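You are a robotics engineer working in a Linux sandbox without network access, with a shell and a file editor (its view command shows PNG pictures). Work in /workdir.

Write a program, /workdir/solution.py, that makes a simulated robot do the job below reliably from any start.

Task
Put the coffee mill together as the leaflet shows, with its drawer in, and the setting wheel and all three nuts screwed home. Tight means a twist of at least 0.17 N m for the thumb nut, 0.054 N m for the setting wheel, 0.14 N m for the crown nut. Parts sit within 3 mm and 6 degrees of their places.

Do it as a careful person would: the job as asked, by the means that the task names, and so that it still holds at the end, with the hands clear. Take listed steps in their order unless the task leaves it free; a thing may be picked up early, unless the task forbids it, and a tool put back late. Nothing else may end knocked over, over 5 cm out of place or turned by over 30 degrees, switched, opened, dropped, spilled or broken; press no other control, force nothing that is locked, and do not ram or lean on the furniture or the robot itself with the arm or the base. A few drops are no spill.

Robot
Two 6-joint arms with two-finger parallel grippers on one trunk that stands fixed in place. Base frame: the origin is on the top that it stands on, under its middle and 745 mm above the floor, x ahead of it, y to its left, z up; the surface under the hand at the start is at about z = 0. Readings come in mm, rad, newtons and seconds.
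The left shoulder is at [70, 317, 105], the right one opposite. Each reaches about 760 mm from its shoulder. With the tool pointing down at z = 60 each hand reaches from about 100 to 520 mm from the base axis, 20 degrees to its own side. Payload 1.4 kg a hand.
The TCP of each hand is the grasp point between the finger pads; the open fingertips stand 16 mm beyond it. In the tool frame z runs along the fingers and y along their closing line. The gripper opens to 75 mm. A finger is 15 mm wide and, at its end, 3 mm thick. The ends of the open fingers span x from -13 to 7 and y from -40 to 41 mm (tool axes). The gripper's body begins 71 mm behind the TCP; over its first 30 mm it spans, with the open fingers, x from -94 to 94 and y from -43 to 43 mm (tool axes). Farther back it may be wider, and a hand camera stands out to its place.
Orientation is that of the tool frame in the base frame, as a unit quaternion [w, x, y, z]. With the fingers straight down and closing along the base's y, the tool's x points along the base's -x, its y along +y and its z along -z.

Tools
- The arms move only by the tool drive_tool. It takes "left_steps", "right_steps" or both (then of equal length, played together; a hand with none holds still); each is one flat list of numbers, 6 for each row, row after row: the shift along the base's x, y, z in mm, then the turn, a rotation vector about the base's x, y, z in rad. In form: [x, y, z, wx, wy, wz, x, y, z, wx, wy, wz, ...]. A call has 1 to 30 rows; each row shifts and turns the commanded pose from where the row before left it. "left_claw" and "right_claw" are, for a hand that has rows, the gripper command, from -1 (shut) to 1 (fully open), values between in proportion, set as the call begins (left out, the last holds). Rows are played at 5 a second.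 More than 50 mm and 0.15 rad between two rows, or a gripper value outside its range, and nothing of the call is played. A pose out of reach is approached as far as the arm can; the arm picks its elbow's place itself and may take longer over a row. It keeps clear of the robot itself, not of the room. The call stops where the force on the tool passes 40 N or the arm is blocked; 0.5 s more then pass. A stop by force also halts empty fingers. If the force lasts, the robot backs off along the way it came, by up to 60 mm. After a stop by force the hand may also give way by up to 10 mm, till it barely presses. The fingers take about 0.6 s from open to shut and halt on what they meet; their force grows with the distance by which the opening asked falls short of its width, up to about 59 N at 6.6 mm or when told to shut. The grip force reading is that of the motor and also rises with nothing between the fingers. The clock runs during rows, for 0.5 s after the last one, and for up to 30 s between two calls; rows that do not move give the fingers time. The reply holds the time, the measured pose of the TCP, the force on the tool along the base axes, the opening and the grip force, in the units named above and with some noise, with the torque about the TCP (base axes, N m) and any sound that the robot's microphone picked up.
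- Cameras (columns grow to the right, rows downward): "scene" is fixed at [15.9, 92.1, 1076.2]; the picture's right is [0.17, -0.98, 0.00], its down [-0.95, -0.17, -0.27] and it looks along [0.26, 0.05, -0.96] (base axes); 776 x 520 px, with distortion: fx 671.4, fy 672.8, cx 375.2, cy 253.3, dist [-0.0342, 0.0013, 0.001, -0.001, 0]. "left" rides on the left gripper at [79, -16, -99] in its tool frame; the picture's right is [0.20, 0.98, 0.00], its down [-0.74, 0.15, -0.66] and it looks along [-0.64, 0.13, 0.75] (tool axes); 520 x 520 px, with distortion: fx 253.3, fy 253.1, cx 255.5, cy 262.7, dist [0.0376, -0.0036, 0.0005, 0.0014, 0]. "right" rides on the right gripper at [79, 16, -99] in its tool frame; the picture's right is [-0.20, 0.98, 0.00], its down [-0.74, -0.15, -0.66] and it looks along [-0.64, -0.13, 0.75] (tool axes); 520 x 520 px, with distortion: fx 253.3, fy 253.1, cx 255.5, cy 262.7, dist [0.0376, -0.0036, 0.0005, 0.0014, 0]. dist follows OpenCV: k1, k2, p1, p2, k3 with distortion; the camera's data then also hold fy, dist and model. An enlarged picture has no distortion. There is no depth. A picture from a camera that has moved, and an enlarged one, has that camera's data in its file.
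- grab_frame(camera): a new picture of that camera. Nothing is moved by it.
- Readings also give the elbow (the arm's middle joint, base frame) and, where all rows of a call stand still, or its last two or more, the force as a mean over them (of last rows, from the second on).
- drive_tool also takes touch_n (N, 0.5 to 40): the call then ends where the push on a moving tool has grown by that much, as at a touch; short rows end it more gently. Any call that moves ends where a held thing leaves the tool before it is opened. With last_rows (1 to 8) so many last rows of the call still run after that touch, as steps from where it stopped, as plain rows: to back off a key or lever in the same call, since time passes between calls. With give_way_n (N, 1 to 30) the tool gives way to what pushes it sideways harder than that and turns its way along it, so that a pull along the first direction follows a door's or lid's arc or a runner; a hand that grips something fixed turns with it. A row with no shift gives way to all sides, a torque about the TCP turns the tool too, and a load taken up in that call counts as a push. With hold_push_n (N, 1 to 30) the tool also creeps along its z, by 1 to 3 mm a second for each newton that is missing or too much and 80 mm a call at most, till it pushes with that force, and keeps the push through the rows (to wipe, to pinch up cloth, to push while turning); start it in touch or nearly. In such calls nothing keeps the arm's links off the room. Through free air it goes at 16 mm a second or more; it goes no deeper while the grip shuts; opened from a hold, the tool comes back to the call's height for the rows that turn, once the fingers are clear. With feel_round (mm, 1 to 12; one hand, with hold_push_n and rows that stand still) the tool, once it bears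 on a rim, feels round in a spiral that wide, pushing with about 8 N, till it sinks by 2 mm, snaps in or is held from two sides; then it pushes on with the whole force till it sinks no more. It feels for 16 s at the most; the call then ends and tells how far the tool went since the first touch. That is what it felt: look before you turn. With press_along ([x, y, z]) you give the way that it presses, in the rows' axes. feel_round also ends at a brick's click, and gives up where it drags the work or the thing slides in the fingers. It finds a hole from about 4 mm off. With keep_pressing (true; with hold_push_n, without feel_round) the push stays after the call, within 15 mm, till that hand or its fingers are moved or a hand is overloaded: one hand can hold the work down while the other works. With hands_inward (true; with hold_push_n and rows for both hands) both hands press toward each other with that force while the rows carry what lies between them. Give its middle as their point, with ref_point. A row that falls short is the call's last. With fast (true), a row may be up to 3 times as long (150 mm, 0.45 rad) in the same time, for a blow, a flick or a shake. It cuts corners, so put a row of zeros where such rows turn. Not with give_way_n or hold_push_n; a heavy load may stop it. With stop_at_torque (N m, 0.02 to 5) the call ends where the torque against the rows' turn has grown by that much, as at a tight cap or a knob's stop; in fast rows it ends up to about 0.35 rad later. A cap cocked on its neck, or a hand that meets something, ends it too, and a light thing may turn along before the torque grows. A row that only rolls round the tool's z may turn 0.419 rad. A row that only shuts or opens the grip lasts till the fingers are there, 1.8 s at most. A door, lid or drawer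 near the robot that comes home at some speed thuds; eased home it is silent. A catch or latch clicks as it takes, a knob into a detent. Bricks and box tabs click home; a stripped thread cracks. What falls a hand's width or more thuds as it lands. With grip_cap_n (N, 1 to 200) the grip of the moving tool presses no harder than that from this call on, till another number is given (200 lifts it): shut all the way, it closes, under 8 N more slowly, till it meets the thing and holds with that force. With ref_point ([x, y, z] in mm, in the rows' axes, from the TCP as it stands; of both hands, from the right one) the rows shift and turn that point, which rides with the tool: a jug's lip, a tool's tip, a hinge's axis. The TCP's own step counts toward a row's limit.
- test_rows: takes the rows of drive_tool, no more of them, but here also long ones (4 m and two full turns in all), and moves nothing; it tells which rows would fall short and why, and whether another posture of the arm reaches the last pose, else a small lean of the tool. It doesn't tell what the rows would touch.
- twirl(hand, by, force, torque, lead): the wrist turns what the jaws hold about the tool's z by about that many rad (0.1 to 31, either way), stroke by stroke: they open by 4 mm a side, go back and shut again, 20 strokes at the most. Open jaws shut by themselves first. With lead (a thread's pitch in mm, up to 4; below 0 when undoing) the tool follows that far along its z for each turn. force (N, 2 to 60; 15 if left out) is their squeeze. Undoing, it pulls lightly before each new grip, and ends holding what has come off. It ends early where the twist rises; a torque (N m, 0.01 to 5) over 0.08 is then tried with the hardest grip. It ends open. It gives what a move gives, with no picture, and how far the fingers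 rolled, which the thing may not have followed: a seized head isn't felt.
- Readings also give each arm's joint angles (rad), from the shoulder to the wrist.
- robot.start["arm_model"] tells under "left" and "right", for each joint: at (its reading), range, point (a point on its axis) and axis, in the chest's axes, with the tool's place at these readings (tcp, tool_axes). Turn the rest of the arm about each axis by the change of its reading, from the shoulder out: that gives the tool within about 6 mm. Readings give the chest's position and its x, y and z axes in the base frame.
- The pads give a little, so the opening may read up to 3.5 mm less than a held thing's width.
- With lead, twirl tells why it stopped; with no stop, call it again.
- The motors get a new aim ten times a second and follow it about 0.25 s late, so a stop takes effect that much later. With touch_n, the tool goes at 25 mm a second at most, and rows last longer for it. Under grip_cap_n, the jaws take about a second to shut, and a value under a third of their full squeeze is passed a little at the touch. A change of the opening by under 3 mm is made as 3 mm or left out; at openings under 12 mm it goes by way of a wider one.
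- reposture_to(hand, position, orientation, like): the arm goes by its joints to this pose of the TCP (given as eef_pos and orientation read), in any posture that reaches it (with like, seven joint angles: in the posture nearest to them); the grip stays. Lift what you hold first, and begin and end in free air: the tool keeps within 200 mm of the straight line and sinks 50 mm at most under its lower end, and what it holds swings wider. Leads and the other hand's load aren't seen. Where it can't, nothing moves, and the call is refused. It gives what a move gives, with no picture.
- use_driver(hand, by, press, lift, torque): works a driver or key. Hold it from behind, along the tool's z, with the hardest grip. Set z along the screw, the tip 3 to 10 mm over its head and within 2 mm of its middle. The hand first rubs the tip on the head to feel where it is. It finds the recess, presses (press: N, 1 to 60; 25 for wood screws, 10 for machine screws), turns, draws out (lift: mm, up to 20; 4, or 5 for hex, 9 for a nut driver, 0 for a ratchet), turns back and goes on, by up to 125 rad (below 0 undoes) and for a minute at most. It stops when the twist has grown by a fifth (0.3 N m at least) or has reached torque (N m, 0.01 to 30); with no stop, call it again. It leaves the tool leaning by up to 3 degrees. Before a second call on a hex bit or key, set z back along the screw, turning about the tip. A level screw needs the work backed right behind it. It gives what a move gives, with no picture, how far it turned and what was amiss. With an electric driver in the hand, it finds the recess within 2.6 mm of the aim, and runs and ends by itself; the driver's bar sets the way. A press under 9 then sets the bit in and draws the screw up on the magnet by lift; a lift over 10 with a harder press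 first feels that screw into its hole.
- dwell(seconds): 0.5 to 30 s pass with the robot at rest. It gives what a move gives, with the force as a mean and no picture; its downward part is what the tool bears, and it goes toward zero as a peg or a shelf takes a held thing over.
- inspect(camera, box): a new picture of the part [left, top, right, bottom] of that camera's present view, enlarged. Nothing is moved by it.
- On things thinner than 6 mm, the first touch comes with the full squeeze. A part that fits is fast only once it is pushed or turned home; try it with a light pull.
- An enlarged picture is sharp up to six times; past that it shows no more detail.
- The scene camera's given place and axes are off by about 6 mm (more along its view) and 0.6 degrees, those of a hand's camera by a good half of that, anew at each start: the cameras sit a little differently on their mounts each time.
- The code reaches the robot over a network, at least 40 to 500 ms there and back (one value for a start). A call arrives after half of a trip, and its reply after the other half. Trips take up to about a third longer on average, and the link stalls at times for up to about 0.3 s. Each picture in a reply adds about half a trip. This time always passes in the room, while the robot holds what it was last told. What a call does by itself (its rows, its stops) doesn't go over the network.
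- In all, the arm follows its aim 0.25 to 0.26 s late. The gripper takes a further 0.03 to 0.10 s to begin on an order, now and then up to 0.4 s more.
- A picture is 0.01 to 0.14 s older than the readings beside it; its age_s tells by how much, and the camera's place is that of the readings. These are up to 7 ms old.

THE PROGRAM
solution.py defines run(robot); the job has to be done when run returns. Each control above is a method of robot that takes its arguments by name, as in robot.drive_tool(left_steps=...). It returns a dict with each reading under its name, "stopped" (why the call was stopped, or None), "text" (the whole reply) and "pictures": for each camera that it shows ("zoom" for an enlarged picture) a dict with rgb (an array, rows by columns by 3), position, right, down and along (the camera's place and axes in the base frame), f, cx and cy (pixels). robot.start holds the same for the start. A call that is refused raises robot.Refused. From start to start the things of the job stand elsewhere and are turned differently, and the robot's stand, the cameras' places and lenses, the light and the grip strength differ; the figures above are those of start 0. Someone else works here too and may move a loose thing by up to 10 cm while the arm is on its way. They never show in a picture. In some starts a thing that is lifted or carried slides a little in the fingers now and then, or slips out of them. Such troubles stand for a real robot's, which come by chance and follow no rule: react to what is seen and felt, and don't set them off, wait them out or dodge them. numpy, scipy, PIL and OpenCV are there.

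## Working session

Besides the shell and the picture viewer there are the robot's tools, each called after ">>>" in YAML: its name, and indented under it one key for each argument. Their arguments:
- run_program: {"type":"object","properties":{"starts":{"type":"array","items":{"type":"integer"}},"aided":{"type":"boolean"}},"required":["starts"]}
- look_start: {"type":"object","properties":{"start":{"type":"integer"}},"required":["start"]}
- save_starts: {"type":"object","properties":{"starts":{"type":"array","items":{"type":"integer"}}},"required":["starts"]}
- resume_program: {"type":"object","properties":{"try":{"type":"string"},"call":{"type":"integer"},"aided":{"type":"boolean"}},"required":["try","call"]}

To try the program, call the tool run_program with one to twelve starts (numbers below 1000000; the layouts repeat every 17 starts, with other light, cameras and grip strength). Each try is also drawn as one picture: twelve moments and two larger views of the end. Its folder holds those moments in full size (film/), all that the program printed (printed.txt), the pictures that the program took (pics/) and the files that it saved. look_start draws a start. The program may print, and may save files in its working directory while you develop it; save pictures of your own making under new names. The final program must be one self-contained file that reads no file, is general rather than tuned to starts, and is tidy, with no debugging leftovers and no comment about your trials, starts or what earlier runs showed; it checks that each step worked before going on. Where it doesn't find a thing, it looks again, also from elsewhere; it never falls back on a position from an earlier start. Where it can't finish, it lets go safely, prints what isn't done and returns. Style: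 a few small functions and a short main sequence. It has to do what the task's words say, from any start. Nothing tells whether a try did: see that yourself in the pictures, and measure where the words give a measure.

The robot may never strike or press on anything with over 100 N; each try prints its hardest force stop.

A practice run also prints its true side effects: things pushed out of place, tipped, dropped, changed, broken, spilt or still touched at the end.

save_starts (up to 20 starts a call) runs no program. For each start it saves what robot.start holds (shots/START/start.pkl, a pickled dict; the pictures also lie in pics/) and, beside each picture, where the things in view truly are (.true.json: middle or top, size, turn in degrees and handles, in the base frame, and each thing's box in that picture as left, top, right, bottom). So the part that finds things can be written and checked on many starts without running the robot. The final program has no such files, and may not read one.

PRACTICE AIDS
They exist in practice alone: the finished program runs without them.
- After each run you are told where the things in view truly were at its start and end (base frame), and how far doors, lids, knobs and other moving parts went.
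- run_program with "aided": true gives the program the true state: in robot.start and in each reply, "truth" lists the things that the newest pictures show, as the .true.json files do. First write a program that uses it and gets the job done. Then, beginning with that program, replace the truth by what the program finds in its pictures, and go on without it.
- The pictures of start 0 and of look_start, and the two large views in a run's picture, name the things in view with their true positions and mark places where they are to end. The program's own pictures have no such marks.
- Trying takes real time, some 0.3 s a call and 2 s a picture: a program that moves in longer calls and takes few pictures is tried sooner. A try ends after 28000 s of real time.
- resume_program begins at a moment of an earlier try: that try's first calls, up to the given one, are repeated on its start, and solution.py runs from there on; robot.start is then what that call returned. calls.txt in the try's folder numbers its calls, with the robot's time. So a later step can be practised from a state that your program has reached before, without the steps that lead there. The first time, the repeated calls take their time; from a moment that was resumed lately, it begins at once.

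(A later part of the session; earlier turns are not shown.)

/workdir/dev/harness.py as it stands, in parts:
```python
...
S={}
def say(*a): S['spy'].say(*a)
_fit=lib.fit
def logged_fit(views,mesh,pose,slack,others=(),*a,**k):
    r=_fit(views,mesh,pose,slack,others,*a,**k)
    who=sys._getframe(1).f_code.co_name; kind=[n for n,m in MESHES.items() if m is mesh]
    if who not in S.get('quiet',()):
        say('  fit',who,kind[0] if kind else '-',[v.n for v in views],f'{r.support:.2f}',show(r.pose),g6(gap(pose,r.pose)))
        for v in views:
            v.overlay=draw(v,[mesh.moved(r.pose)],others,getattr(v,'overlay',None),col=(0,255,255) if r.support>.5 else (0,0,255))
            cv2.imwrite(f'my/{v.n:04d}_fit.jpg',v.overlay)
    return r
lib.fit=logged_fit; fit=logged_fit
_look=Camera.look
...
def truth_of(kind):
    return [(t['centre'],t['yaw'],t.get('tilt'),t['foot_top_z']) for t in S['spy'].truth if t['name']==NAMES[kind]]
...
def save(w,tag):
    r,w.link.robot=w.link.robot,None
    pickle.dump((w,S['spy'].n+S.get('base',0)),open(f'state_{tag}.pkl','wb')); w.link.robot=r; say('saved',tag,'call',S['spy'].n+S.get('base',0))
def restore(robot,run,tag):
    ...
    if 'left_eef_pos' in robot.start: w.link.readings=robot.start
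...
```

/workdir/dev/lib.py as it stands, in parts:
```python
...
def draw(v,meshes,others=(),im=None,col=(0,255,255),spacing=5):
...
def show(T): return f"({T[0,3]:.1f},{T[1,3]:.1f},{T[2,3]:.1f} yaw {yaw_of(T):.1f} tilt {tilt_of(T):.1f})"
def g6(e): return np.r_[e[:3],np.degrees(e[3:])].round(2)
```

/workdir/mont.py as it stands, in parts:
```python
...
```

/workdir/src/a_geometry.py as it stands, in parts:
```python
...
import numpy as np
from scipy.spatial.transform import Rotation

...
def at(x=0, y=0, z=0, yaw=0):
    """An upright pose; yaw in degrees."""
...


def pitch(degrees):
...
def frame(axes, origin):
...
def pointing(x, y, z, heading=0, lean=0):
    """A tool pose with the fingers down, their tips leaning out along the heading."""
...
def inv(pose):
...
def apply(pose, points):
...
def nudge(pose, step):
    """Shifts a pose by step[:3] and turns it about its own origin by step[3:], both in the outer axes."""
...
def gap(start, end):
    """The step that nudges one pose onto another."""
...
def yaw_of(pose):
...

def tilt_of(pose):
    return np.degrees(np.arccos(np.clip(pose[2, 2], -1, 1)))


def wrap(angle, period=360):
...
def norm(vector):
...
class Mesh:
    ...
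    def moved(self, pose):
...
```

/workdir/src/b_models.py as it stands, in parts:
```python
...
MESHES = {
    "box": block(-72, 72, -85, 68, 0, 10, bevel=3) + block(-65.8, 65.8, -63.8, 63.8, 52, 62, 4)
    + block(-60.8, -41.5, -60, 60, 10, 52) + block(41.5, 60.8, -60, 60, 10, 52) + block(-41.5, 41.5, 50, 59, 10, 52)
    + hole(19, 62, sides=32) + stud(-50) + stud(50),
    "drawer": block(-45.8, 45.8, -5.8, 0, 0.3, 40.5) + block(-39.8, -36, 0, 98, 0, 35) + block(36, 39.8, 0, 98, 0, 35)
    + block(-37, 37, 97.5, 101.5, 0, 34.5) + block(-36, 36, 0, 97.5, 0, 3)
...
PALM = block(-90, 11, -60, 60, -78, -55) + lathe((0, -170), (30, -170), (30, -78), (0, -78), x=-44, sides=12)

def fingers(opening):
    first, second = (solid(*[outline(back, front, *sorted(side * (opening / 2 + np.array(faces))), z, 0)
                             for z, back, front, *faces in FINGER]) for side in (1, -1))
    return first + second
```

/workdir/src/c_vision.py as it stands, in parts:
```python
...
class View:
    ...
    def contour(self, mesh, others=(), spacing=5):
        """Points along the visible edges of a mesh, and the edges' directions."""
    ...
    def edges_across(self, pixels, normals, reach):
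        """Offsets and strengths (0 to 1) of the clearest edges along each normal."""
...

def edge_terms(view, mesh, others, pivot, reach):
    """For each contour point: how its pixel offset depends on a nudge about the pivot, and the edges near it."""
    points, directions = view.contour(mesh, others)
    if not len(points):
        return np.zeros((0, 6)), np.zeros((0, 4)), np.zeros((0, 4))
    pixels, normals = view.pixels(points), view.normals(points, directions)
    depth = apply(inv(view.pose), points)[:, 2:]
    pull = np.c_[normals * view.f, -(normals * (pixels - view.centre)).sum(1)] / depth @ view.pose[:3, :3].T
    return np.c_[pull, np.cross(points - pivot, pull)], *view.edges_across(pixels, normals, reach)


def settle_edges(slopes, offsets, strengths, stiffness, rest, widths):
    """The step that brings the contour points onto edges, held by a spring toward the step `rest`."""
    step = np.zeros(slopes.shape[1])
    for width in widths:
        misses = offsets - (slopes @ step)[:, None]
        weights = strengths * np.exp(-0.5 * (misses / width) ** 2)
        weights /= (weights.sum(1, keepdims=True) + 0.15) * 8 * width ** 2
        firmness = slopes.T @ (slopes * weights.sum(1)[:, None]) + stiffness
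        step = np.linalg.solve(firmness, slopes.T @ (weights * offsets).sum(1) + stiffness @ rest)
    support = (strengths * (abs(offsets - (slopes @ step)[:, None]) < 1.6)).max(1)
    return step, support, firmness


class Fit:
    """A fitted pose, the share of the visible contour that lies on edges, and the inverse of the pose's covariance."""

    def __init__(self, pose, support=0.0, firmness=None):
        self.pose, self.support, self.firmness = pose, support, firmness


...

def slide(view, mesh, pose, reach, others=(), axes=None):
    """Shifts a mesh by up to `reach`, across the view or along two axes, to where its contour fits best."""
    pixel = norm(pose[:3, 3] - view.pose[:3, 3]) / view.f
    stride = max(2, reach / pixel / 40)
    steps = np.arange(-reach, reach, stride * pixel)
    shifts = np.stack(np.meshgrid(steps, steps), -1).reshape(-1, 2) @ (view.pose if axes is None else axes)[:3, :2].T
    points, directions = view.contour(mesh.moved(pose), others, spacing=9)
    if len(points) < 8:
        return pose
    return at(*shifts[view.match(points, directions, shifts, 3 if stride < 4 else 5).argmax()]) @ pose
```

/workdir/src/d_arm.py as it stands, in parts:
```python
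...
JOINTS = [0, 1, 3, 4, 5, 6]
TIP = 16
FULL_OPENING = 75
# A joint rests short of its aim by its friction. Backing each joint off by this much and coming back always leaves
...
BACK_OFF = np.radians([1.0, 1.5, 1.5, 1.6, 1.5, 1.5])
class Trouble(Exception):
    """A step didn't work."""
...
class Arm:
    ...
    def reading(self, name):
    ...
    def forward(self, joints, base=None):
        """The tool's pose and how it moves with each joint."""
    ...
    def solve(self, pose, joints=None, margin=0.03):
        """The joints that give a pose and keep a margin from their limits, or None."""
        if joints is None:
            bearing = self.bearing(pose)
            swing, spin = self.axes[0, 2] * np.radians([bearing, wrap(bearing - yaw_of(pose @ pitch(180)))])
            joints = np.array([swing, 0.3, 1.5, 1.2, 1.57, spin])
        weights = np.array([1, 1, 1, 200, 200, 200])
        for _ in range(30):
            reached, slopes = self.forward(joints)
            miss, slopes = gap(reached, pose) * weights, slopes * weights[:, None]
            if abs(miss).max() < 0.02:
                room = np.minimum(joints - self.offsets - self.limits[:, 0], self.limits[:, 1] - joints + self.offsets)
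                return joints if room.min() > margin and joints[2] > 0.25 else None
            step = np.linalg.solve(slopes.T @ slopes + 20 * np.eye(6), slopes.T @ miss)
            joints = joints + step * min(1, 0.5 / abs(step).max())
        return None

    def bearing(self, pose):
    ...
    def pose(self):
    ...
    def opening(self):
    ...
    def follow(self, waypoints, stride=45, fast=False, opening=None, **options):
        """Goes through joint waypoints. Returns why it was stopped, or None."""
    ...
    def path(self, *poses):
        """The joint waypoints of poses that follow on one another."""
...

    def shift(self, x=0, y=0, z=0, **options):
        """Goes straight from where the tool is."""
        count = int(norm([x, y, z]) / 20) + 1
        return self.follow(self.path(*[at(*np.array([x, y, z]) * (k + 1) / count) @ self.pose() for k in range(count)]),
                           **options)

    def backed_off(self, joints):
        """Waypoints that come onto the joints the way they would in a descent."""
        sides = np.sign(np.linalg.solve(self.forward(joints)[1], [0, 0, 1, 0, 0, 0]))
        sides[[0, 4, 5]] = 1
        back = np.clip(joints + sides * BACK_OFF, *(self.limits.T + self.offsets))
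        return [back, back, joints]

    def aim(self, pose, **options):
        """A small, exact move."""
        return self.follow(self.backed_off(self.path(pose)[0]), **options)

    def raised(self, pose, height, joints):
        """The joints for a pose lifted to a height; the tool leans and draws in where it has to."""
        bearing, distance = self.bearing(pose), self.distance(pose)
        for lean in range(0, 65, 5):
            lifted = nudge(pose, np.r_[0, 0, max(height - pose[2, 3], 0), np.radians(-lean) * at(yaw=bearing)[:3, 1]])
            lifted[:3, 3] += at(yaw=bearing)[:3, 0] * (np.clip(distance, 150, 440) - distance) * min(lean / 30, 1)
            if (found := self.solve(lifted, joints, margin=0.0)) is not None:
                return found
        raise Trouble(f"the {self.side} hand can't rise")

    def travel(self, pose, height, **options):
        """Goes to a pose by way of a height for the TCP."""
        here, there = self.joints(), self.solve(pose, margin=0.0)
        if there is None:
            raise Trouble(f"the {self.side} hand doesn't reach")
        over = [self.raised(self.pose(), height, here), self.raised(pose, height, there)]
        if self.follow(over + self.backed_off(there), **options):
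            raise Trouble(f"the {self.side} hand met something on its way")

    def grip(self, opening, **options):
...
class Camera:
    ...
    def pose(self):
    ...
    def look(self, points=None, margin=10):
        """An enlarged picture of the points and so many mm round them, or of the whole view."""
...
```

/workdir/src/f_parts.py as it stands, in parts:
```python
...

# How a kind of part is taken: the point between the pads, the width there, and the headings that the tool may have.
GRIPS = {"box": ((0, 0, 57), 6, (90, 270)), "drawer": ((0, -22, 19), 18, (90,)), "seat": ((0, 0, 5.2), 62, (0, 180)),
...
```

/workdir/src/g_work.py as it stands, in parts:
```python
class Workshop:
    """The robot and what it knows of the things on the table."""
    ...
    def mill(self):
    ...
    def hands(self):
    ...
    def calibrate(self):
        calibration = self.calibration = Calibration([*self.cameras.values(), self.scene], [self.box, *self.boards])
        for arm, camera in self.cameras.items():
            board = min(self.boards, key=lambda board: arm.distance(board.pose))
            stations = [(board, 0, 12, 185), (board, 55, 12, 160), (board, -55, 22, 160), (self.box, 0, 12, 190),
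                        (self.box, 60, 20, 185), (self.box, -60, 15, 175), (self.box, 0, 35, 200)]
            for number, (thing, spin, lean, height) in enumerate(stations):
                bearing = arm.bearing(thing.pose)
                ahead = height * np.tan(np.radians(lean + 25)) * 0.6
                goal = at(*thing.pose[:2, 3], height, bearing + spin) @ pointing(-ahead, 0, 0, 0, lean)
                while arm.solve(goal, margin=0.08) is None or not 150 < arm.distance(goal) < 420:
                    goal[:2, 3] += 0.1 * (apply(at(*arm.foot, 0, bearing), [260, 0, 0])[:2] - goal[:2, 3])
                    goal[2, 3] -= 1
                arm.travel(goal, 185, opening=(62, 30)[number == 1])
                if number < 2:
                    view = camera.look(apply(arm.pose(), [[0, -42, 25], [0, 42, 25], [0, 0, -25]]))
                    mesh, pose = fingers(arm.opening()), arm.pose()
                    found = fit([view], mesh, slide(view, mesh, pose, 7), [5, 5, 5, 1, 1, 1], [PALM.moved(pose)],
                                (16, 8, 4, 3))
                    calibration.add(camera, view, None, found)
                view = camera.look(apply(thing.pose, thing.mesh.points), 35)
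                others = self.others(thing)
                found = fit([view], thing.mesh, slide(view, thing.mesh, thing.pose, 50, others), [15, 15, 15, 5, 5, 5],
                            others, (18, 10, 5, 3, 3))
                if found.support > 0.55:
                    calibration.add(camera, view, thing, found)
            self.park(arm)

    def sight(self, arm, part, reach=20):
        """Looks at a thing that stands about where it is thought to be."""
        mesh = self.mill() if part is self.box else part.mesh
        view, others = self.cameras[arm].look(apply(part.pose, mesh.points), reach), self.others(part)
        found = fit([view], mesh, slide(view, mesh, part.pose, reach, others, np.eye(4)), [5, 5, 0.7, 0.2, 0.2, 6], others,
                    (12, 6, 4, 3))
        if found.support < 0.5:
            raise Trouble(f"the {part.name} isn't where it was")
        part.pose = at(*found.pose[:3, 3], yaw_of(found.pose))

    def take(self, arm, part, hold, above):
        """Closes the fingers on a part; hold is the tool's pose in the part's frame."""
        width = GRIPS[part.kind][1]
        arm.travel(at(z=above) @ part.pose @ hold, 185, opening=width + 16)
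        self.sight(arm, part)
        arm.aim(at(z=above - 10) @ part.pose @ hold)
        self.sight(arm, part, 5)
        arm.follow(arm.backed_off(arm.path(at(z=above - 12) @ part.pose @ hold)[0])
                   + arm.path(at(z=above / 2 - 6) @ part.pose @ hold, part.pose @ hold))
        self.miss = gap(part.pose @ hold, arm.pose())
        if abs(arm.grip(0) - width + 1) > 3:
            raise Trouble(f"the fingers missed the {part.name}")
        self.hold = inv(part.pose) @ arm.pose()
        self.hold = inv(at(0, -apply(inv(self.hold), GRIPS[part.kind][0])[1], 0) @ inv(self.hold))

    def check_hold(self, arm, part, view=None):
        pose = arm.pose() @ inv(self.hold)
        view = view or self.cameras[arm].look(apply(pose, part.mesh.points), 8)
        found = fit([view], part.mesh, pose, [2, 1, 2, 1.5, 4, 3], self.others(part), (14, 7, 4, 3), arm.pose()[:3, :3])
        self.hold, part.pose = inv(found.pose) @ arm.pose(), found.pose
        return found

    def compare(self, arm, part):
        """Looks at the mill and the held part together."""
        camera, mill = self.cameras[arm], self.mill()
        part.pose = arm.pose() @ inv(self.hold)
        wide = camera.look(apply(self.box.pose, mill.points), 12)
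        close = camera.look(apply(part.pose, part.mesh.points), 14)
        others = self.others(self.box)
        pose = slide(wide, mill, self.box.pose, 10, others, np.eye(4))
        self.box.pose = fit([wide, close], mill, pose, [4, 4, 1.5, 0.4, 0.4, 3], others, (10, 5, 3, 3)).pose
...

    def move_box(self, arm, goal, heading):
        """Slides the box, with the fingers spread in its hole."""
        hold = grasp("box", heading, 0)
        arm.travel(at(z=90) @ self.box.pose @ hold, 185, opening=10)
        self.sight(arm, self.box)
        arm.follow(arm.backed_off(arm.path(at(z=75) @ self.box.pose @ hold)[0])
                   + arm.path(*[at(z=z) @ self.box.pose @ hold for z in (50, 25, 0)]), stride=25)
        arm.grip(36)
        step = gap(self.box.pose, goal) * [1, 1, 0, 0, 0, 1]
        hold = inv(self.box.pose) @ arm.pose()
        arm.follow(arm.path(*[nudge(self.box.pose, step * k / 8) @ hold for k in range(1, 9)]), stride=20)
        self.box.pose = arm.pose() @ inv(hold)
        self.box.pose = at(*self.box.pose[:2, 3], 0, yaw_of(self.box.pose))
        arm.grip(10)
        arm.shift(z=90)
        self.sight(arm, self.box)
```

View /workdir/v/a.png

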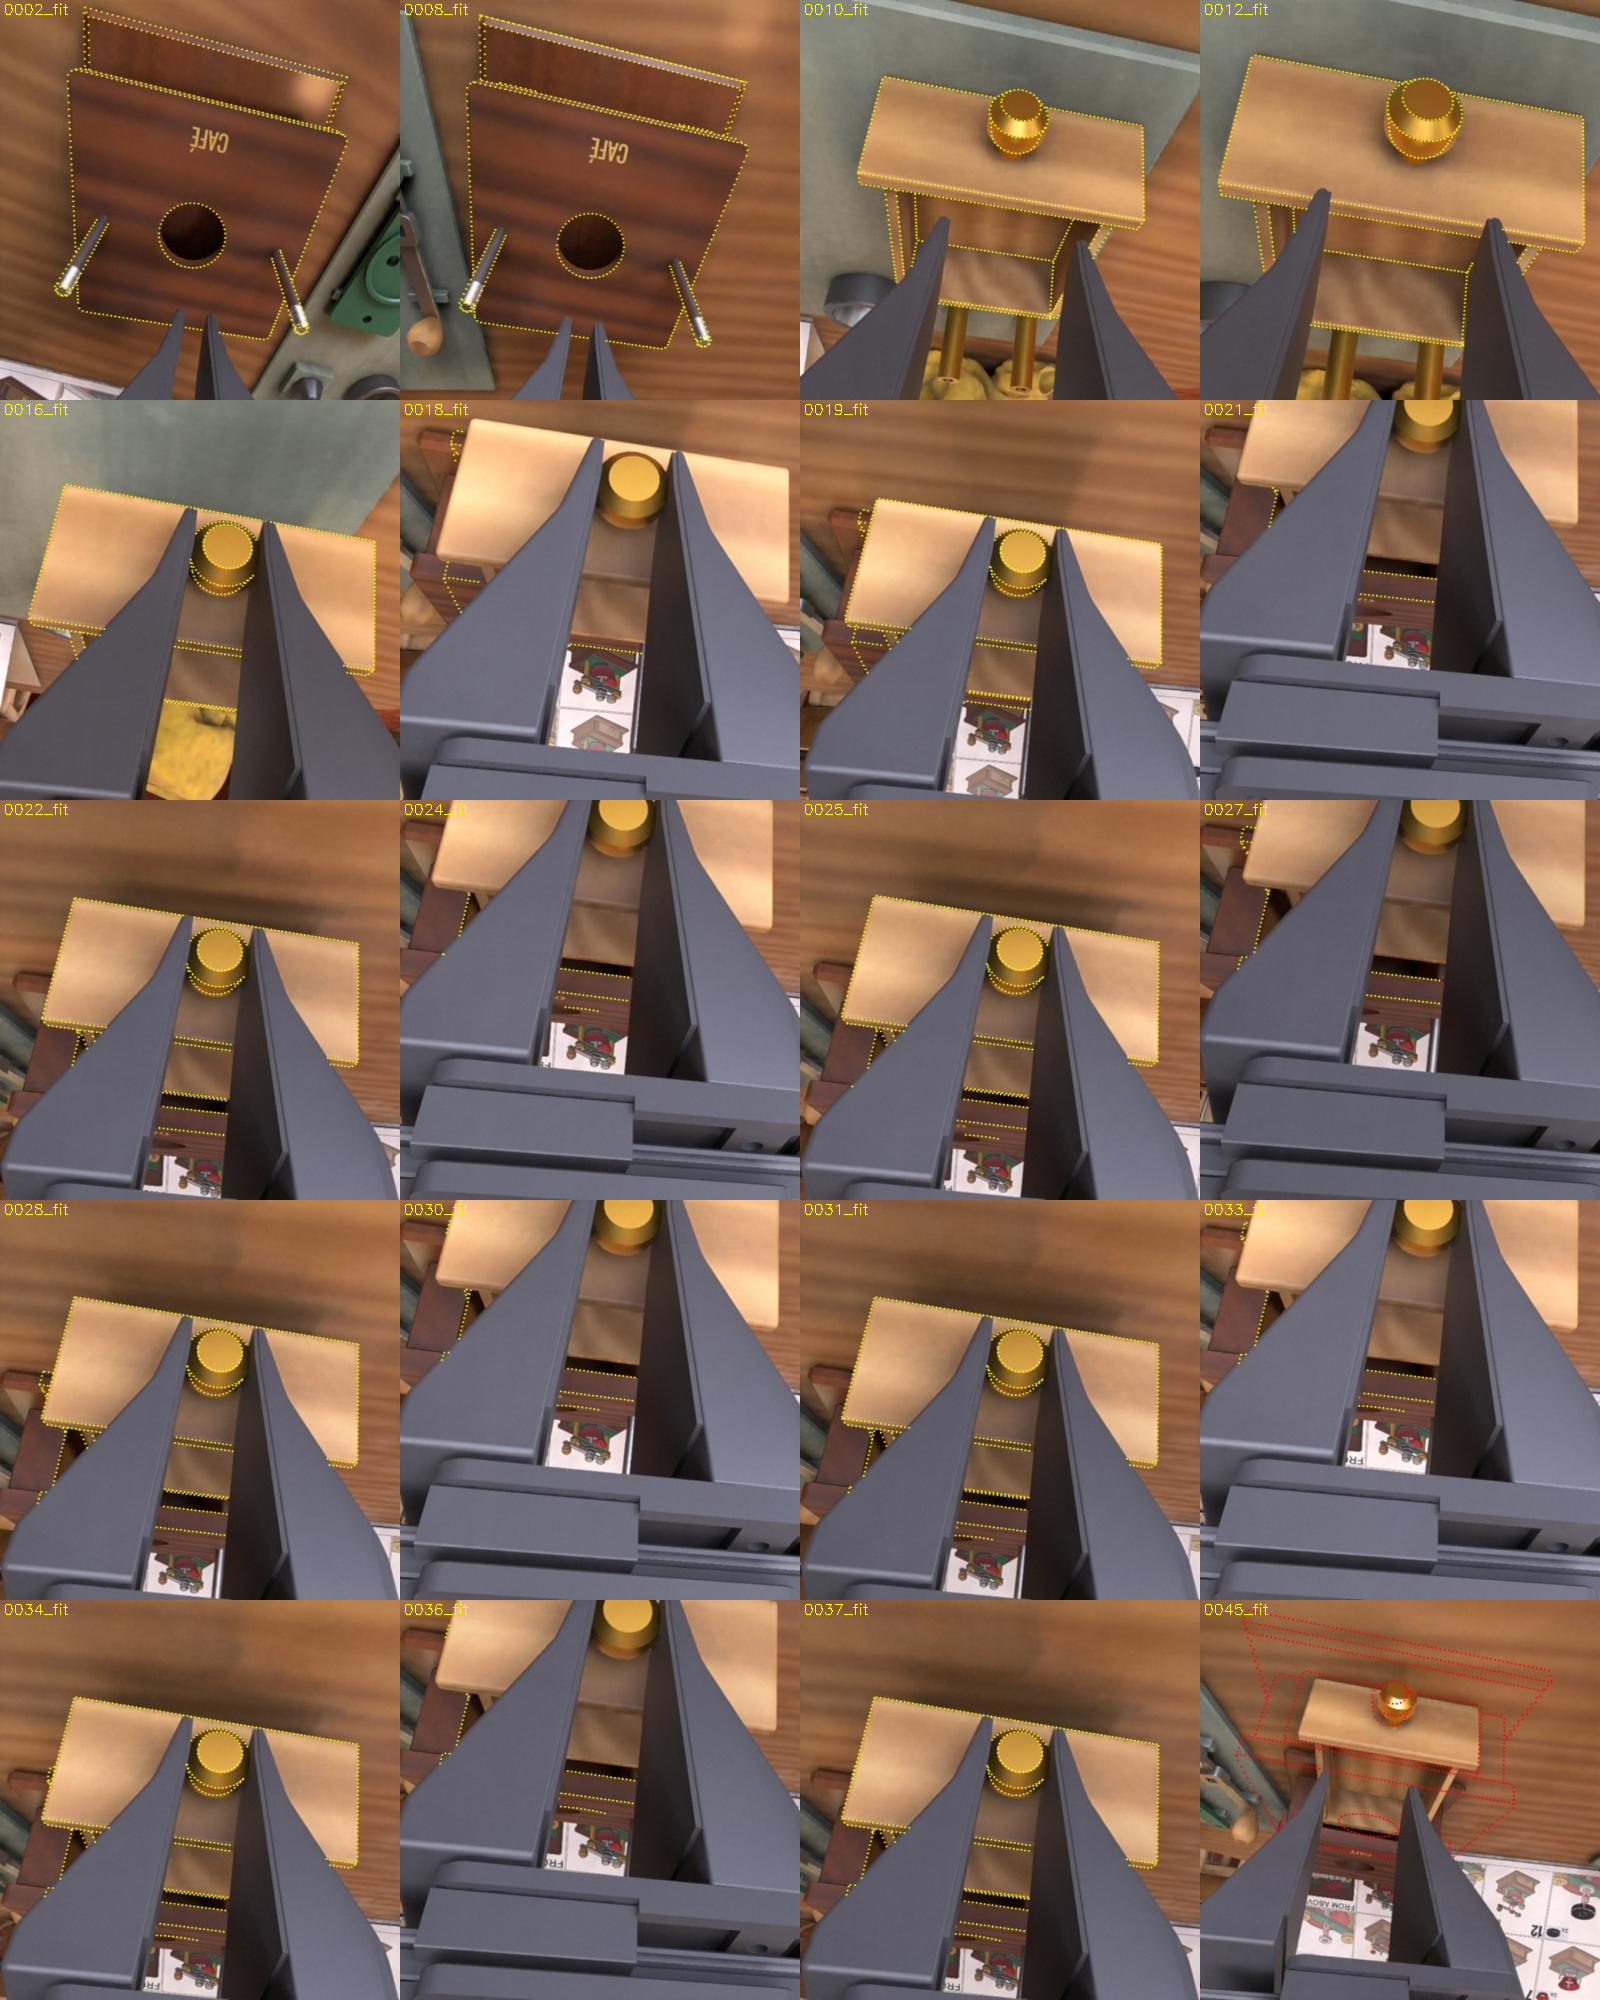

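```bash
cd /workdir
python3 - <<'E'
s=open('src/c_vision.py').read()
i=s.index('def edge_terms'); j=s.index('def settle_edges'); k=s.index('class Fit:'); l=s.index('def slide(')
s=s[:i]+'''def edge_terms(view, mesh, others, reach):
    """Contour points, how their pixel offsets depend on their shifts, and the edges near them."""
    points, directions = view.contour(mesh, others)
    if not len(points):
        return points, points, np.zeros((0, 4)), np.zeros((0, 4))
    pixels, normals = view.pixels(points), view.normals(points, directions)
    depth = apply(inv(view.pose), points)[:, 2:]
    pull = np.c_[normals * view.f, -(normals * (pixels - view.centre)).sum(1)] / depth @ view.pose[:3, :3].T
    return points, pull, *view.edges_across(pixels, normals, reach)


'''+s[j:k]+'''class Guess:
    """A mesh at a pose that may be off by `slack` along and about the axes (mm, degrees).

    A fit refines the pose and sets `support`, the share of the visible contour that lies on edges, `seen`, the number
    of contour points, and `firmness`, the inverse of the pose's covariance.
    """

    def __init__(self, mesh, pose, slack, axes=np.eye(3)):
        self.mesh, self.pose, self.first = mesh, pose, pose
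        turned = np.kron(np.eye(2), axes)
        self.stiffness = turned @ np.diag(1 / np.r_[slack[:3], np.radians(slack[3:])] ** 2) @ turned.T
        self.support, self.seen, self.firmness = 0.0, 0, self.stiffness


def fit(views, guesses, others=(), reaches=(12, 5, 3)):
    """Fits meshes to the edges in pictures, and returns the first. Several views may each turn a little to agree."""
    eyes = [Guess(None, view.pose, [0.01] * 3 + [0.3 if len(views) > 1 else 1e-4] * 3) for view in views]
    unknowns = guesses + eyes
    for reach in reaches:
        placed, terms = [guess.mesh.moved(guess.pose) for guess in guesses], []
        for eye, view in enumerate(views, len(guesses)):
            for index, mesh in enumerate(placed):
                points, pull, *edges = edge_terms(view, mesh, [*others, *placed[:index], *placed[index + 1:]], reach)
                slopes = np.zeros((len(points), len(unknowns), 6))
                for column, sign in ((index, 1), (eye, -1)):
                    slopes[:, column] = sign * np.c_[pull, np.cross(points - unknowns[column].pose[:3, 3], pull)]
                terms.append((np.full(len(points), index), slopes.reshape(len(points), 6 * len(unknowns)), *edges))
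        owners, *terms = map(np.concatenate, zip(*terms))
        step, support, firmness = settle_edges(
            *terms, block_diag(*[guess.stiffness for guess in unknowns]),
            np.concatenate([gap(guess.pose, guess.first) for guess in unknowns]),
            np.geomspace(reach / 2, max(reach / 6, 0.8), 8))
        for index, guess in enumerate(unknowns):
            own = slice(6 * index, 6 * index + 6)
            guess.pose, guess.firmness, guess.seen = nudge(guess.pose, step[own]), firmness[own, own], sum(owners == index)
            guess.support = support[owners == index].sum() / max(guess.seen, 15)
        for view, eye in zip(views, eyes):
            view.pose = eye.pose
    return guesses[0]


'''+s[l:]
open('src/c_vision.py','w').write(s)
s=open('src/a_geometry.py').read()
s=s.replace('from scipy.spatial','from scipy.linalg import block_diag\nfrom scipy.spatial')
open('src/a_geometry.py','w').write(s)

s=open('src/d_arm.py').read()
s=s.replace('''    def backed_off(self, joints):
        """Waypoints that come onto the joints the way they would in a descent."""
        sides = np.sign(np.linalg.solve(self.forward(joints)[1], [0, 0, 1, 0, 0, 0]))
        sides[[0, 4, 5]] = 1
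        back = np.clip(joints + sides * BACK_OFF, *(self.limits.T + self.offsets))
        return [back, back, joints]

    def aim(self, pose, **options):
        """A small, exact move."""
        return self.follow(self.backed_off(self.path(pose)[0]), **options)
''','''    def backed_off(self, joints, way=DOWN):
        """Waypoints that come onto the joints as they would when the tool goes a way."""
        rates = np.linalg.solve(self.forward(joints)[1], np.r_[way, 0, 0, 0])
        back = np.clip(joints + np.where(rates > 3e-4, -1, 1) * BACK_OFF, *(self.limits.T + self.offsets))
        return [back, back, joints]

    def aim(self, pose, way=DOWN, **options):
        """A small, exact move."""
        return self.follow(self.backed_off(self.path(pose)[0], way), **options)

    def glide(self, pose, **options):
        """Goes straight to a pose."""
        start = self.pose()
        step = gap(start, pose)
        count = int(max(norm(step[:3]) / 20, norm(step[3:]) / 0.14)) + 1
        return self.follow(self.path(*[nudge(start, step * (k + 1) / count) for k in range(count)]), **options)
''')
i=s.index('    def shift('); j=s.index('    def backed_off')
s=s[:i]+s[j:]
s=s.replace('''    def raised(self''','''    def shift(self, x=0, y=0, z=0, **options):
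        return self.glide(at(x, y, z) @ self.pose(), **options)

    def raised(self''')
s=s.replace('TIP = 16\n','DOWN = (0, 0, -1)\n')
s=s.replace('def travel(self, pose, height, **options):','def travel(self, pose, height, way=DOWN, **options):').replace('over + self.backed_off(there), **','over + self.backed_off(there, way), **')
open('src/d_arm.py','w').write(s)

s=open('src/f_parts.py').read()
i=s.index('# How a kind')
s=s[:i]+'''# How a kind of part is taken: the point between the fingertips, the opening there (below 0 where the fingers are spread
# inside it), and the headings that the tool may have.
GRIPS = {"box": ((0, 0, 57), -30, (90, 270)), "drawer": ((0, -22, 19), 18, (90,)), "seat": ((0, 0, 5.2), 62, (0, 180)),
         "ring": ((0, 0, 11), 52, None), "spindle": ((0, 0, 48), 10, None), "hopper": ((0, 0, 6), -34, None),
         "pillar": ((0, 0, 40), 14, None), "bridge": ((0, 0, 3.8), 20, (0, 180)), "nut": ((0, 0, 6.5), 25, None),
         "washer": ((0, 0, 3.5), 22, None), "wheel": ((0, 0, 5.5), 34, None), "crank": ((0, 0, 5), 20, (0, 180)),
         "crown": ((0, 0, 7), 22, None)}


def grasp(kind, heading, lean):
    """The tool's pose in the frame of a part."""
    x, y, z = GRIPS[kind][0]
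    return pointing(x, y, z + 0.06 * lean, heading, lean) @ at(-1, 0, -12)
'''
open('src/f_parts.py','w').write(s)

s=open('src/g_work.py').read()
s=s.replace('''found = fit([view], mesh, slide(view, mesh, pose, 7), [5, 5, 5, 1, 1, 1], [PALM.moved(pose)],
                                (16, 8, 4, 3))''','''found = fit([view], [Guess(mesh, slide(view, mesh, pose, 7), [5, 5, 5, 1, 1, 1])], [PALM.moved(pose)],
                                (16, 8, 4, 3))''')
s=s.replace('''found = fit([view], thing.mesh, slide(view, thing.mesh, thing.pose, 50, others), [15, 15, 15, 5, 5, 5],
                            others, (18, 10, 5, 3, 3))''','''guess = Guess(thing.mesh, slide(view, thing.mesh, thing.pose, 50, others), [15, 15, 15, 5, 5, 5])
                found = fit([view], [guess], others, (18, 10, 5, 3, 3))''')
i=s.index('    def sight(')
s=s[:i]+'''    def sight(self, arm, part, reach=20):
        """Looks at a thing that stands about where it is thought to be."""
        mesh = self.mill() if part is self.box else part.mesh
        view, others = self.cameras[arm].look(apply(part.pose, mesh.points), reach), self.others(part)
        guess = Guess(mesh, slide(view, mesh, part.pose, reach, others, np.eye(4)), [5, 5, 0.7, 0.2, 0.2, 6])
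        if fit([view], [guess], others, (12, 6, 4, 3)).support < 0.5:
            raise Trouble(f"the {part.name} isn't where it was")
        part.pose = at(*guess.pose[:2, 3], part.pose[2, 3], yaw_of(guess.pose))

    def watch(self, arm, across, target=None):
        """Takes a hand to where its camera sees the mill at about right angles to a heading."""
        target = self.box.pose if target is None else target
        stands = [at(*target[:2, 3], 0, heading) @ pointing(-distance, 0, 190, 0, 45)
                  for heading in range(0, 360, 15) for distance in (170, 210, 250)]
        stands = [pose for pose in stands if 160 < arm.distance(pose) < 420 and pose[0, 3] < 400
                  and abs(wrap(heading_of(pose) - arm.bearing(pose))) < 50
                  and min(norm(apply(pose, HAND)[:, :2])) > 90]
        stands.sort(key=lambda pose: abs(abs(wrap(heading_of(pose) - across)) - 90) + 0.1 * norm((pose - target)[:2, 3]))
        stand = next(pose for pose in stands if arm.solve(pose) is not None)
        if norm(gap(arm.pose(), stand)[:3]) > 25:
            arm.travel(stand, 200, opening=FULL_OPENING)

    def take(self, arm, part, hold, above=45):
        """Grips a part; hold is the tool's pose in the part's frame."""
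        point, width, _ = GRIPS[part.kind]
        arm.travel(at(z=above) @ part.pose @ hold, 190, opening=min(width + 16, FULL_OPENING) if width > 0 else 12)
        self.sight(arm, part)
        arm.aim(at(z=above - 10) @ part.pose @ hold)
        self.sight(arm, part, 5)
        arm.follow(arm.backed_off(arm.path(at(z=above - 12) @ part.pose @ hold)[0])
                   + arm.path(*[at(z=z) @ part.pose @ hold for z in np.linspace(above - 12, 0, 4)[1:]]))
        self.miss = gap(part.pose @ hold, arm.pose())
        if abs(arm.grip(0 if width > 0 else 8 - width) - abs(width) + 1) > 3:
            raise Trouble(f"the fingers missed the {part.name}")
        carried = inv(arm.pose()) @ part.pose
        self.hold = inv(at(0, -apply(carried, point)[1]) @ carried)

    def release(self, arm, part):
        width = GRIPS[part.kind][1]
        arm.grip(min(width + 10, FULL_OPENING) if width > 0 else 18)

    def held(self, arm, part):
        return Guess(part.mesh, arm.pose() @ inv(self.hold), [1.5, 0.7, 1.5, 1, 3, 2], arm.pose()[:3, :3])

    def check_hold(self, arm, part):
        guess = self.held(arm, part)
        view = self.cameras[arm].look(apply(guess.pose, part.mesh.points), 8)
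        fit([view], [guess], self.others(part), (14, 7, 4, 3))
        self.hold, part.pose = inv(guess.pose) @ arm.pose(), guess.pose
        return guess

    def compare(self, arm, part, around):
        """Looks at the held part and the mill with both hands. Returns the part's pose in the box's frame."""
        guesses = [self.held(arm, part), Guess(self.mill(), self.box.pose, [1.5, 1.5, 0.3, 0.2, 0.2, 1])]
        points = np.vstack([apply(guesses[0].pose, part.mesh.points), apply(self.box.pose, around)])
        views = [camera.look(points, 10) for camera in self.cameras.values()]
        fit(views, guesses, self.others(part, self.box), (16, 8, 4, 3))
        self.hold, part.pose = inv(guesses[0].pose) @ arm.pose(), guesses[0].pose
        return inv(guesses[1].pose) @ part.pose

    def steer(self, arm, part, place, around, way=DOWN, tolerance=0.4):
        """Brings the held part to a place in the box's frame; it is to go on a way from there."""
        way = self.box.pose[:3, :3] @ way
        for _ in range(8):
            seen = self.compare(arm, part, around)
            if GRIPS[part.kind][2] is None:
                place = at(*place[:3, 3], yaw_of(seen))
            self.miss = gap(self.box.pose @ place, self.box.pose @ seen)
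            if norm(np.cross(self.miss[:3], way)) < tolerance and abs(self.miss[:3] @ way) < 2 and norm(self.miss[3:]) < 0.015:
                return
            arm.aim(part.pose @ inv(seen) @ place @ self.hold, way)

'''+s[s.index('    def move_box'):]
open('src/g_work.py','w').write(s)
s=open('src/a_geometry.py').read()
s=s.replace('def tilt_of','def heading_of(tool):\n    return yaw_of(tool @ pitch(180))\n\n\ndef tilt_of')
open('src/a_geometry.py','w').write(s)
s=open('src/d_arm.py').read()
s=s.replace('yaw_of(pose @ pitch(180))','heading_of(pose)')
open('src/d_arm.py','w').write(s)
s=open('src/b_models.py').read()
s=s.replace('\n\n\ndef fingers','\n# Points on the outside of the hand: the corners of its body and of its camera.\nHAND = np.array([(x, y, z) for y in (-45, 45) for x, z in ((-94, -71), (20, -71), (60, -75), (100, -80), (110, -125))])\n\n\ndef fingers')
open('src/b_models.py','w').write(s)

s=open('dev/harness.py').read()
i=s.index('def logged_fit'); j=s.index('lib.fit=logged_fit')
s=s[:i]+'''def logged_fit(views,guesses,others=(),*a,**k):
    v0=[v.pose for v in views]
    r=_fit(views,guesses,others,*a,**k)
    who=sys._getframe(1).f_code.co_name
    if who not in S.get('quiet',()):
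        t=''
        for g in guesses:
            kind=[n for n,m in MESHES.items() if m is g.mesh]
            t+=f" {kind[0] if kind else '-'} {g.support:.2f}/{g.seen} "+(show(g.pose) if len(guesses)==1 else '')+str(g6(gap(g.first,g.pose)).round(1))
        say('  fit',who,[v.n for v in views],t,*([g6(gap(p,v.pose))[3:].round(1) for p,v in zip(v0,views)] if len(views)>1 else []))
        for v in views:
            v.overlay=draw(v,[g.mesh.moved(g.pose) for g in guesses],others,getattr(v,'overlay',None),col=(0,255,255) if r.support>.5 else (0,0,255),spacing=8)
            cv2.imwrite(f'my/{v.n:04d}_fit.jpg',v.overlay)
    return r
'''+s[j:]
s+='''
_cmp=Workshop.compare
def cmp(self,*a,**k):
    r=_cmp(self,*a,**k); say('    seen',f"({r[0,3]:.2f},{r[1,3]:.2f},{r[2,3]:.1f}) yaw {yaw_of(r):.1f} tilt {tilt_of(r):.1f}"); return r
Workshop.compare=cmp
'''
open('dev/harness.py','w').write(s)
E
cat > solution.py <<'E'
import sys; sys.path.insert(0,'/workdir/dev')
from harness import *
def run(robot):
    w=restore(robot,'014','box'); L,R=w.arms
    d=w.parts[0]; hold=grasp('drawer',90,25)
    w.take(L,d,hold,45); say('miss',g6(w.miss),L.opening())
    L.shift(z=50); w.check_hold(L,d); say(show(d.pose))
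    w.watch(R,yaw_of(w.box.pose)+90,w.box.pose@at(0,-100)); say(show(R.pose()),heading_of(R.pose())); w.sight(R,w.box)
    place=at(0,-112,3)@d.home; way=np.array([0,1,0])
    L.travel(w.box.pose@place@w.hold,130,w.box.pose[:3,:3]@way)
    w.steer(L,d,place,[(x,y,z) for x in (-66,66) for y in (-85,0) for z in (0,62)],way,.6); say('miss',g6(w.miss))
    save(w,'drawer0')
    start=L.pose()
    for y,z in ((20,0),(60,-1),(100,-2),(114,-2)):
        goal=at(*w.box.pose[:3,:3]@[0,y,z])@start
        L.glide(goal,stride=12); say(y,g6(gap(goal,L.pose())),L.reading('force'))
        w.compare(L,d,MESHES['box'].points)
    w.release(L,d); L.shift(*w.box.pose[:3,:3]@[0,-15,40]); d.fitted=True; w.sight(R,w.box); say(truth_of('drawer'),truth_of('box'))
    save(w,'drawer')
E
```

```text
(no output)
```

>>> resume_program:
  try: "014_start9"
  call: 45
  aided: true

```text
start 9: the program ran to its end; ended at 166 s after 43 calls; force stops 0; side effects: none; picture: runs/015_start9/film.png
truly, at the start (base frame, mm): mill box middle [298.0, 214.0, 69.0], turned -80.0 degrees; grounds drawer middle [275.0, 508.0, 29.0], turned -87.0 degrees; burr seat middle [288.0, 375.0, 21.0], turned 3.0 degrees; burr ring middle [417.0, 449.0, 18.0], turned -87.0 degrees; burr spindle middle [426.0, 374.0, 64.0], turned -87.0 degrees; bean hopper middle [424.0, -169.0, 24.0], turned -89.0 degrees; brass pillar middle [417.0, 551.0, 33.0], turned -87.0 degrees; brass pillar middle [419.0, 506.0, 33.0], turned -87.0 degrees; bearing bridge middle [392.0, -79.0, 19.0], turned 1.0 degrees; thrust washer middle [257.0, -81.0, 18.0], turned -89.0 degrees; mill crank middle [330.0, -17.0, 34.0], turned 1.0 degrees; thumb nut middle [243.0, -142.0, 14.0], turned -89.0 degrees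; thumb nut middle [244.0, -197.0, 14.0], turned -89.0 degrees; setting wheel middle [308.0, -136.0, 13.0], turned -89.0 degrees; crown nut middle [309.0, -196.0, 17.0], turned -89.0 degrees; crank board middle [343.0, -105.0, 8.0], turned -89.0 degrees
truly, at the end (base frame, mm): mill box middle [292.0, 104.0, 69.0], turned -99.0 degrees; grounds drawer middle [277.0, 106.0, 31.0], turned -100.0 degrees; burr seat middle [288.0, 375.0, 21.0], turned 3.0 degrees; burr ring middle [417.0, 449.0, 18.0], turned -87.0 degrees; burr spindle middle [426.0, 374.0, 64.0], turned -87.0 degrees; bean hopper middle [424.0, -169.0, 24.0], turned -89.0 degrees; brass pillar middle [417.0, 551.0, 33.0], turned -87.0 degrees; brass pillar middle [419.0, 506.0, 33.0], turned -87.0 degrees; bearing bridge middle [392.0, -79.0, 19.0], turned 1.0 degrees; thrust washer middle [257.0, -81.0, 18.0], turned -89.0 degrees; mill crank middle [330.0, -17.0, 34.0], turned 1.0 degrees; thumb nut middle [243.0, -142.0, 14.0], turned -89.0 degrees; setting wheel middle [308.0, -136.0, 13.0], turned -89.0 degrees; crown nut middle [309.0, -196.0, 17.0], turned -89.0 degrees; crank board middle [343.0, -105.0, 8.0], turned -89.0 degrees; burr board middle [342.0, 450.0, 11.0], turned -87.0 degrees
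```

```bash
cd /workdir && cat runs/015_start9/out.txt
```

```text
[2 t=114]   fit sight [2]  drawer 0.73/533 (242.2,511.9,7.7 yaw -87.5 tilt 0.2)[ 1.2  0.2 -1.   0.1  0.2  0. ]
[4 t=117]   fit sight [4]  drawer 0.73/622 (242.5,512.1,7.6 yaw -87.5 tilt 0.3)[ 1.2  0.2 -1.1  0.2  0.3 -0. ]
[6 t=121] miss [-0.24 -0.21  0.58  0.2   0.14  0.27] 16.6
[8 t=122]   fit check_hold [8]  drawer 0.79/392 (241.7,508.9,47.9 yaw -87.7 tilt 1.5)[ 0.1  0.7 -0.9  0.5  0.6 -0.2]
[8 t=122] (241.7,508.9,47.9 yaw -87.7 tilt 1.5)
[9 t=129] (163.8,-39.5,189.7 yaw 75.6 tilt 134.9) 74.74749049821109
[10 t=129]   fit sight [10]  box 0.83/764 (306.0,112.1,0.9 yaw -99.4 tilt 0.1)[-0.5 -0.8  0.5  0.  -0.   0. ]
[13 t=135]   fit compare [12, 13]  drawer 0.65/737 [-1.   0.8 -1.1 -0.4  1.1  2.3] box 0.73/656 [-0.3 -6.3  0.  -0.1 -0.3  0.5] [0.  0.4 0. ] [-0.4 -0.4 -0. ]
[13 t=135]     seen (-13.92,-178.87,13.4) yaw 1.8 tilt 1.5
[16 t=138]   fit compare [15, 16]  drawer 0.69/778 [ 0.2  0.6  0.3 -0.6 -0.1  0.4] box 0.75/596 [-0.  -7.   0.1 -0.1 -0.2  0.2] [-0.5  0.4  0.6] [-0.4 -0.3 -0.3]
[16 t=138]     seen (-0.97,-170.43,14.1) yaw 0.8 tilt 0.5
[19 t=141]   fit compare [18, 19]  drawer 0.69/779 [-0.   0.1 -0.1  0.1  0.1  0.1] box 0.76/582 [ 0.2 -6.6  0.1  0.  -0.2  0.2] [-0.5  0.4  0.6] [-0.4 -0.3 -0.3]
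[19 t=141]     seen (-0.61,-173.53,13.6) yaw -0.4 tilt 0.3
[22 t=143]   fit compare [21, 22]  drawer 0.69/780 [ 0.1  0.5  0.1  0.2  0.  -0.2] box 0.76/588 [-0.2 -7.1  0.1 -0.  -0.   0.2] [-0.3  0.3  0.7] [-0.3 -0.2 -0.3]
[22 t=143]     seen (-1.60,-170.78,12.8) yaw 0.1 tilt 0.5
[25 t=146]   fit compare [24, 25]  drawer 0.68/783 [-0.  -0.  -0.  -0.  -0.1  0.2] box 0.76/574 [-0.2 -6.4  0.1 -0.  -0.2  0.3] [-0.4  0.3  0.8] [-0.4 -0.4 -0.2]
[25 t=146]     seen (1.04,-171.73,12.5) yaw 0.2 tilt 0.2
[28 t=149]   fit compare [27, 28]  drawer 0.69/780 [-0.1  0.  -0.1  0.   0.2 -0.2] box 0.76/584 [ 0.2 -6.7  0.1 -0.  -0.2  0.2] [-0.4  0.4  0.8] [-0.3 -0.3 -0.3]
[28 t=149]     seen (-0.33,-172.87,13.2) yaw -0.2 tilt 0.4
[28 t=149] miss [-0.81  0.47  0.18 -0.36 -0.11 -0.18]
[28 t=149] saved drawer0 call 73
[29 t=152] 20 [-1.67 -1.96  0.38 -0.28  0.25  0.04] [-1.8  0.4 -1.1]
[31 t=152]   fit compare [30, 31]  drawer 0.67/599 [-0.6 -0.6  0.1 -0.6 -1.4 -2.1] box 0.76/626 [-0.1 -5.9  0.2 -0.1 -0.2  0.3] [0.1 0.4 0.2] [-0.2 -0.2 -0.2]
[31 t=152]     seen (3.20,-154.37,13.5) yaw -2.3 tilt 1.8
[32 t=155] 60 [ 0.7  -2.11  1.1  -0.    0.37 -0.09] [-2.2 -1.5 -1.4]
[34 t=155]   fit compare [33, 34]  drawer 0.66/490 [-0.1  0.1  0.2  0.4  0.6 -0.3] box 0.74/849 [ 0.8 -7.5  0.2 -0.1  0.   0.1] [0.4 0.3 0.2] [-0.2 -0.1 -0.6]
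[34 t=155]     seen (2.11,-113.42,12.8) yaw -2.5 tilt 0.9
[35 t=158] 100 [-3.27 -0.16  1.5  -0.49  0.27 -0.17] [-2.1  0.6 -0.8]
[37 t=158]   fit compare [36, 37]  drawer 0.71/370 [-0.6 -1.4 -0.6  0.6  0.8 -0.4] box 0.69/1223 [ 2.6 -6.1  0.2  0.  -0.2 -0.6] [ 0.5  0.5 -0.5] [-0.  -0.1 -0.7]
[37 t=158]     seen (5.17,-79.36,12.1) yaw -2.3 tilt 0.7
[38 t=161] 114 [ 1.01 -1.07 -0.44 -0.32  0.13  0.14] [-2.2  0.6 -1.9]
[40 t=161]   fit compare [39, 40]  drawer 0.81/272 [ 0.5 -0.5 -1.1  0.6  1.   1.5] box 0.69/1216 [ 1.6 -5.3  0.2 -0.  -0.2 -0.6] [ 0.2  0.7 -0.4] [-0.  -0.1 -0.4]
[40 t=161]     seen (5.90,-59.32,9.1) yaw -0.6 tilt 1.1
[43 t=165]   fit sight [43]  - 0.79/848 (304.3,107.6,2.2 yaw -99.6 tilt 0.1)[-1.4 -1.8  1.8  0.2 -0.  -0.2]
[43 t=165] [([277.0, 106.0, 31.0], -100.0, 0, [10.0, 51.0])] [([292.0, 104.0, 69.0], -99.0, 0, [0.0, 138.0])]
[43 t=165] saved drawer call 88
```

```bash
cd /workdir && python3 mont.py a 3 500 015 my/0010_fit.jpg my/0027_fit.jpg my/0028_fit.jpg my/0039_fit.jpg my/0040_fit.jpg my/0043_fit.jpg
```

```text
(no output)
```

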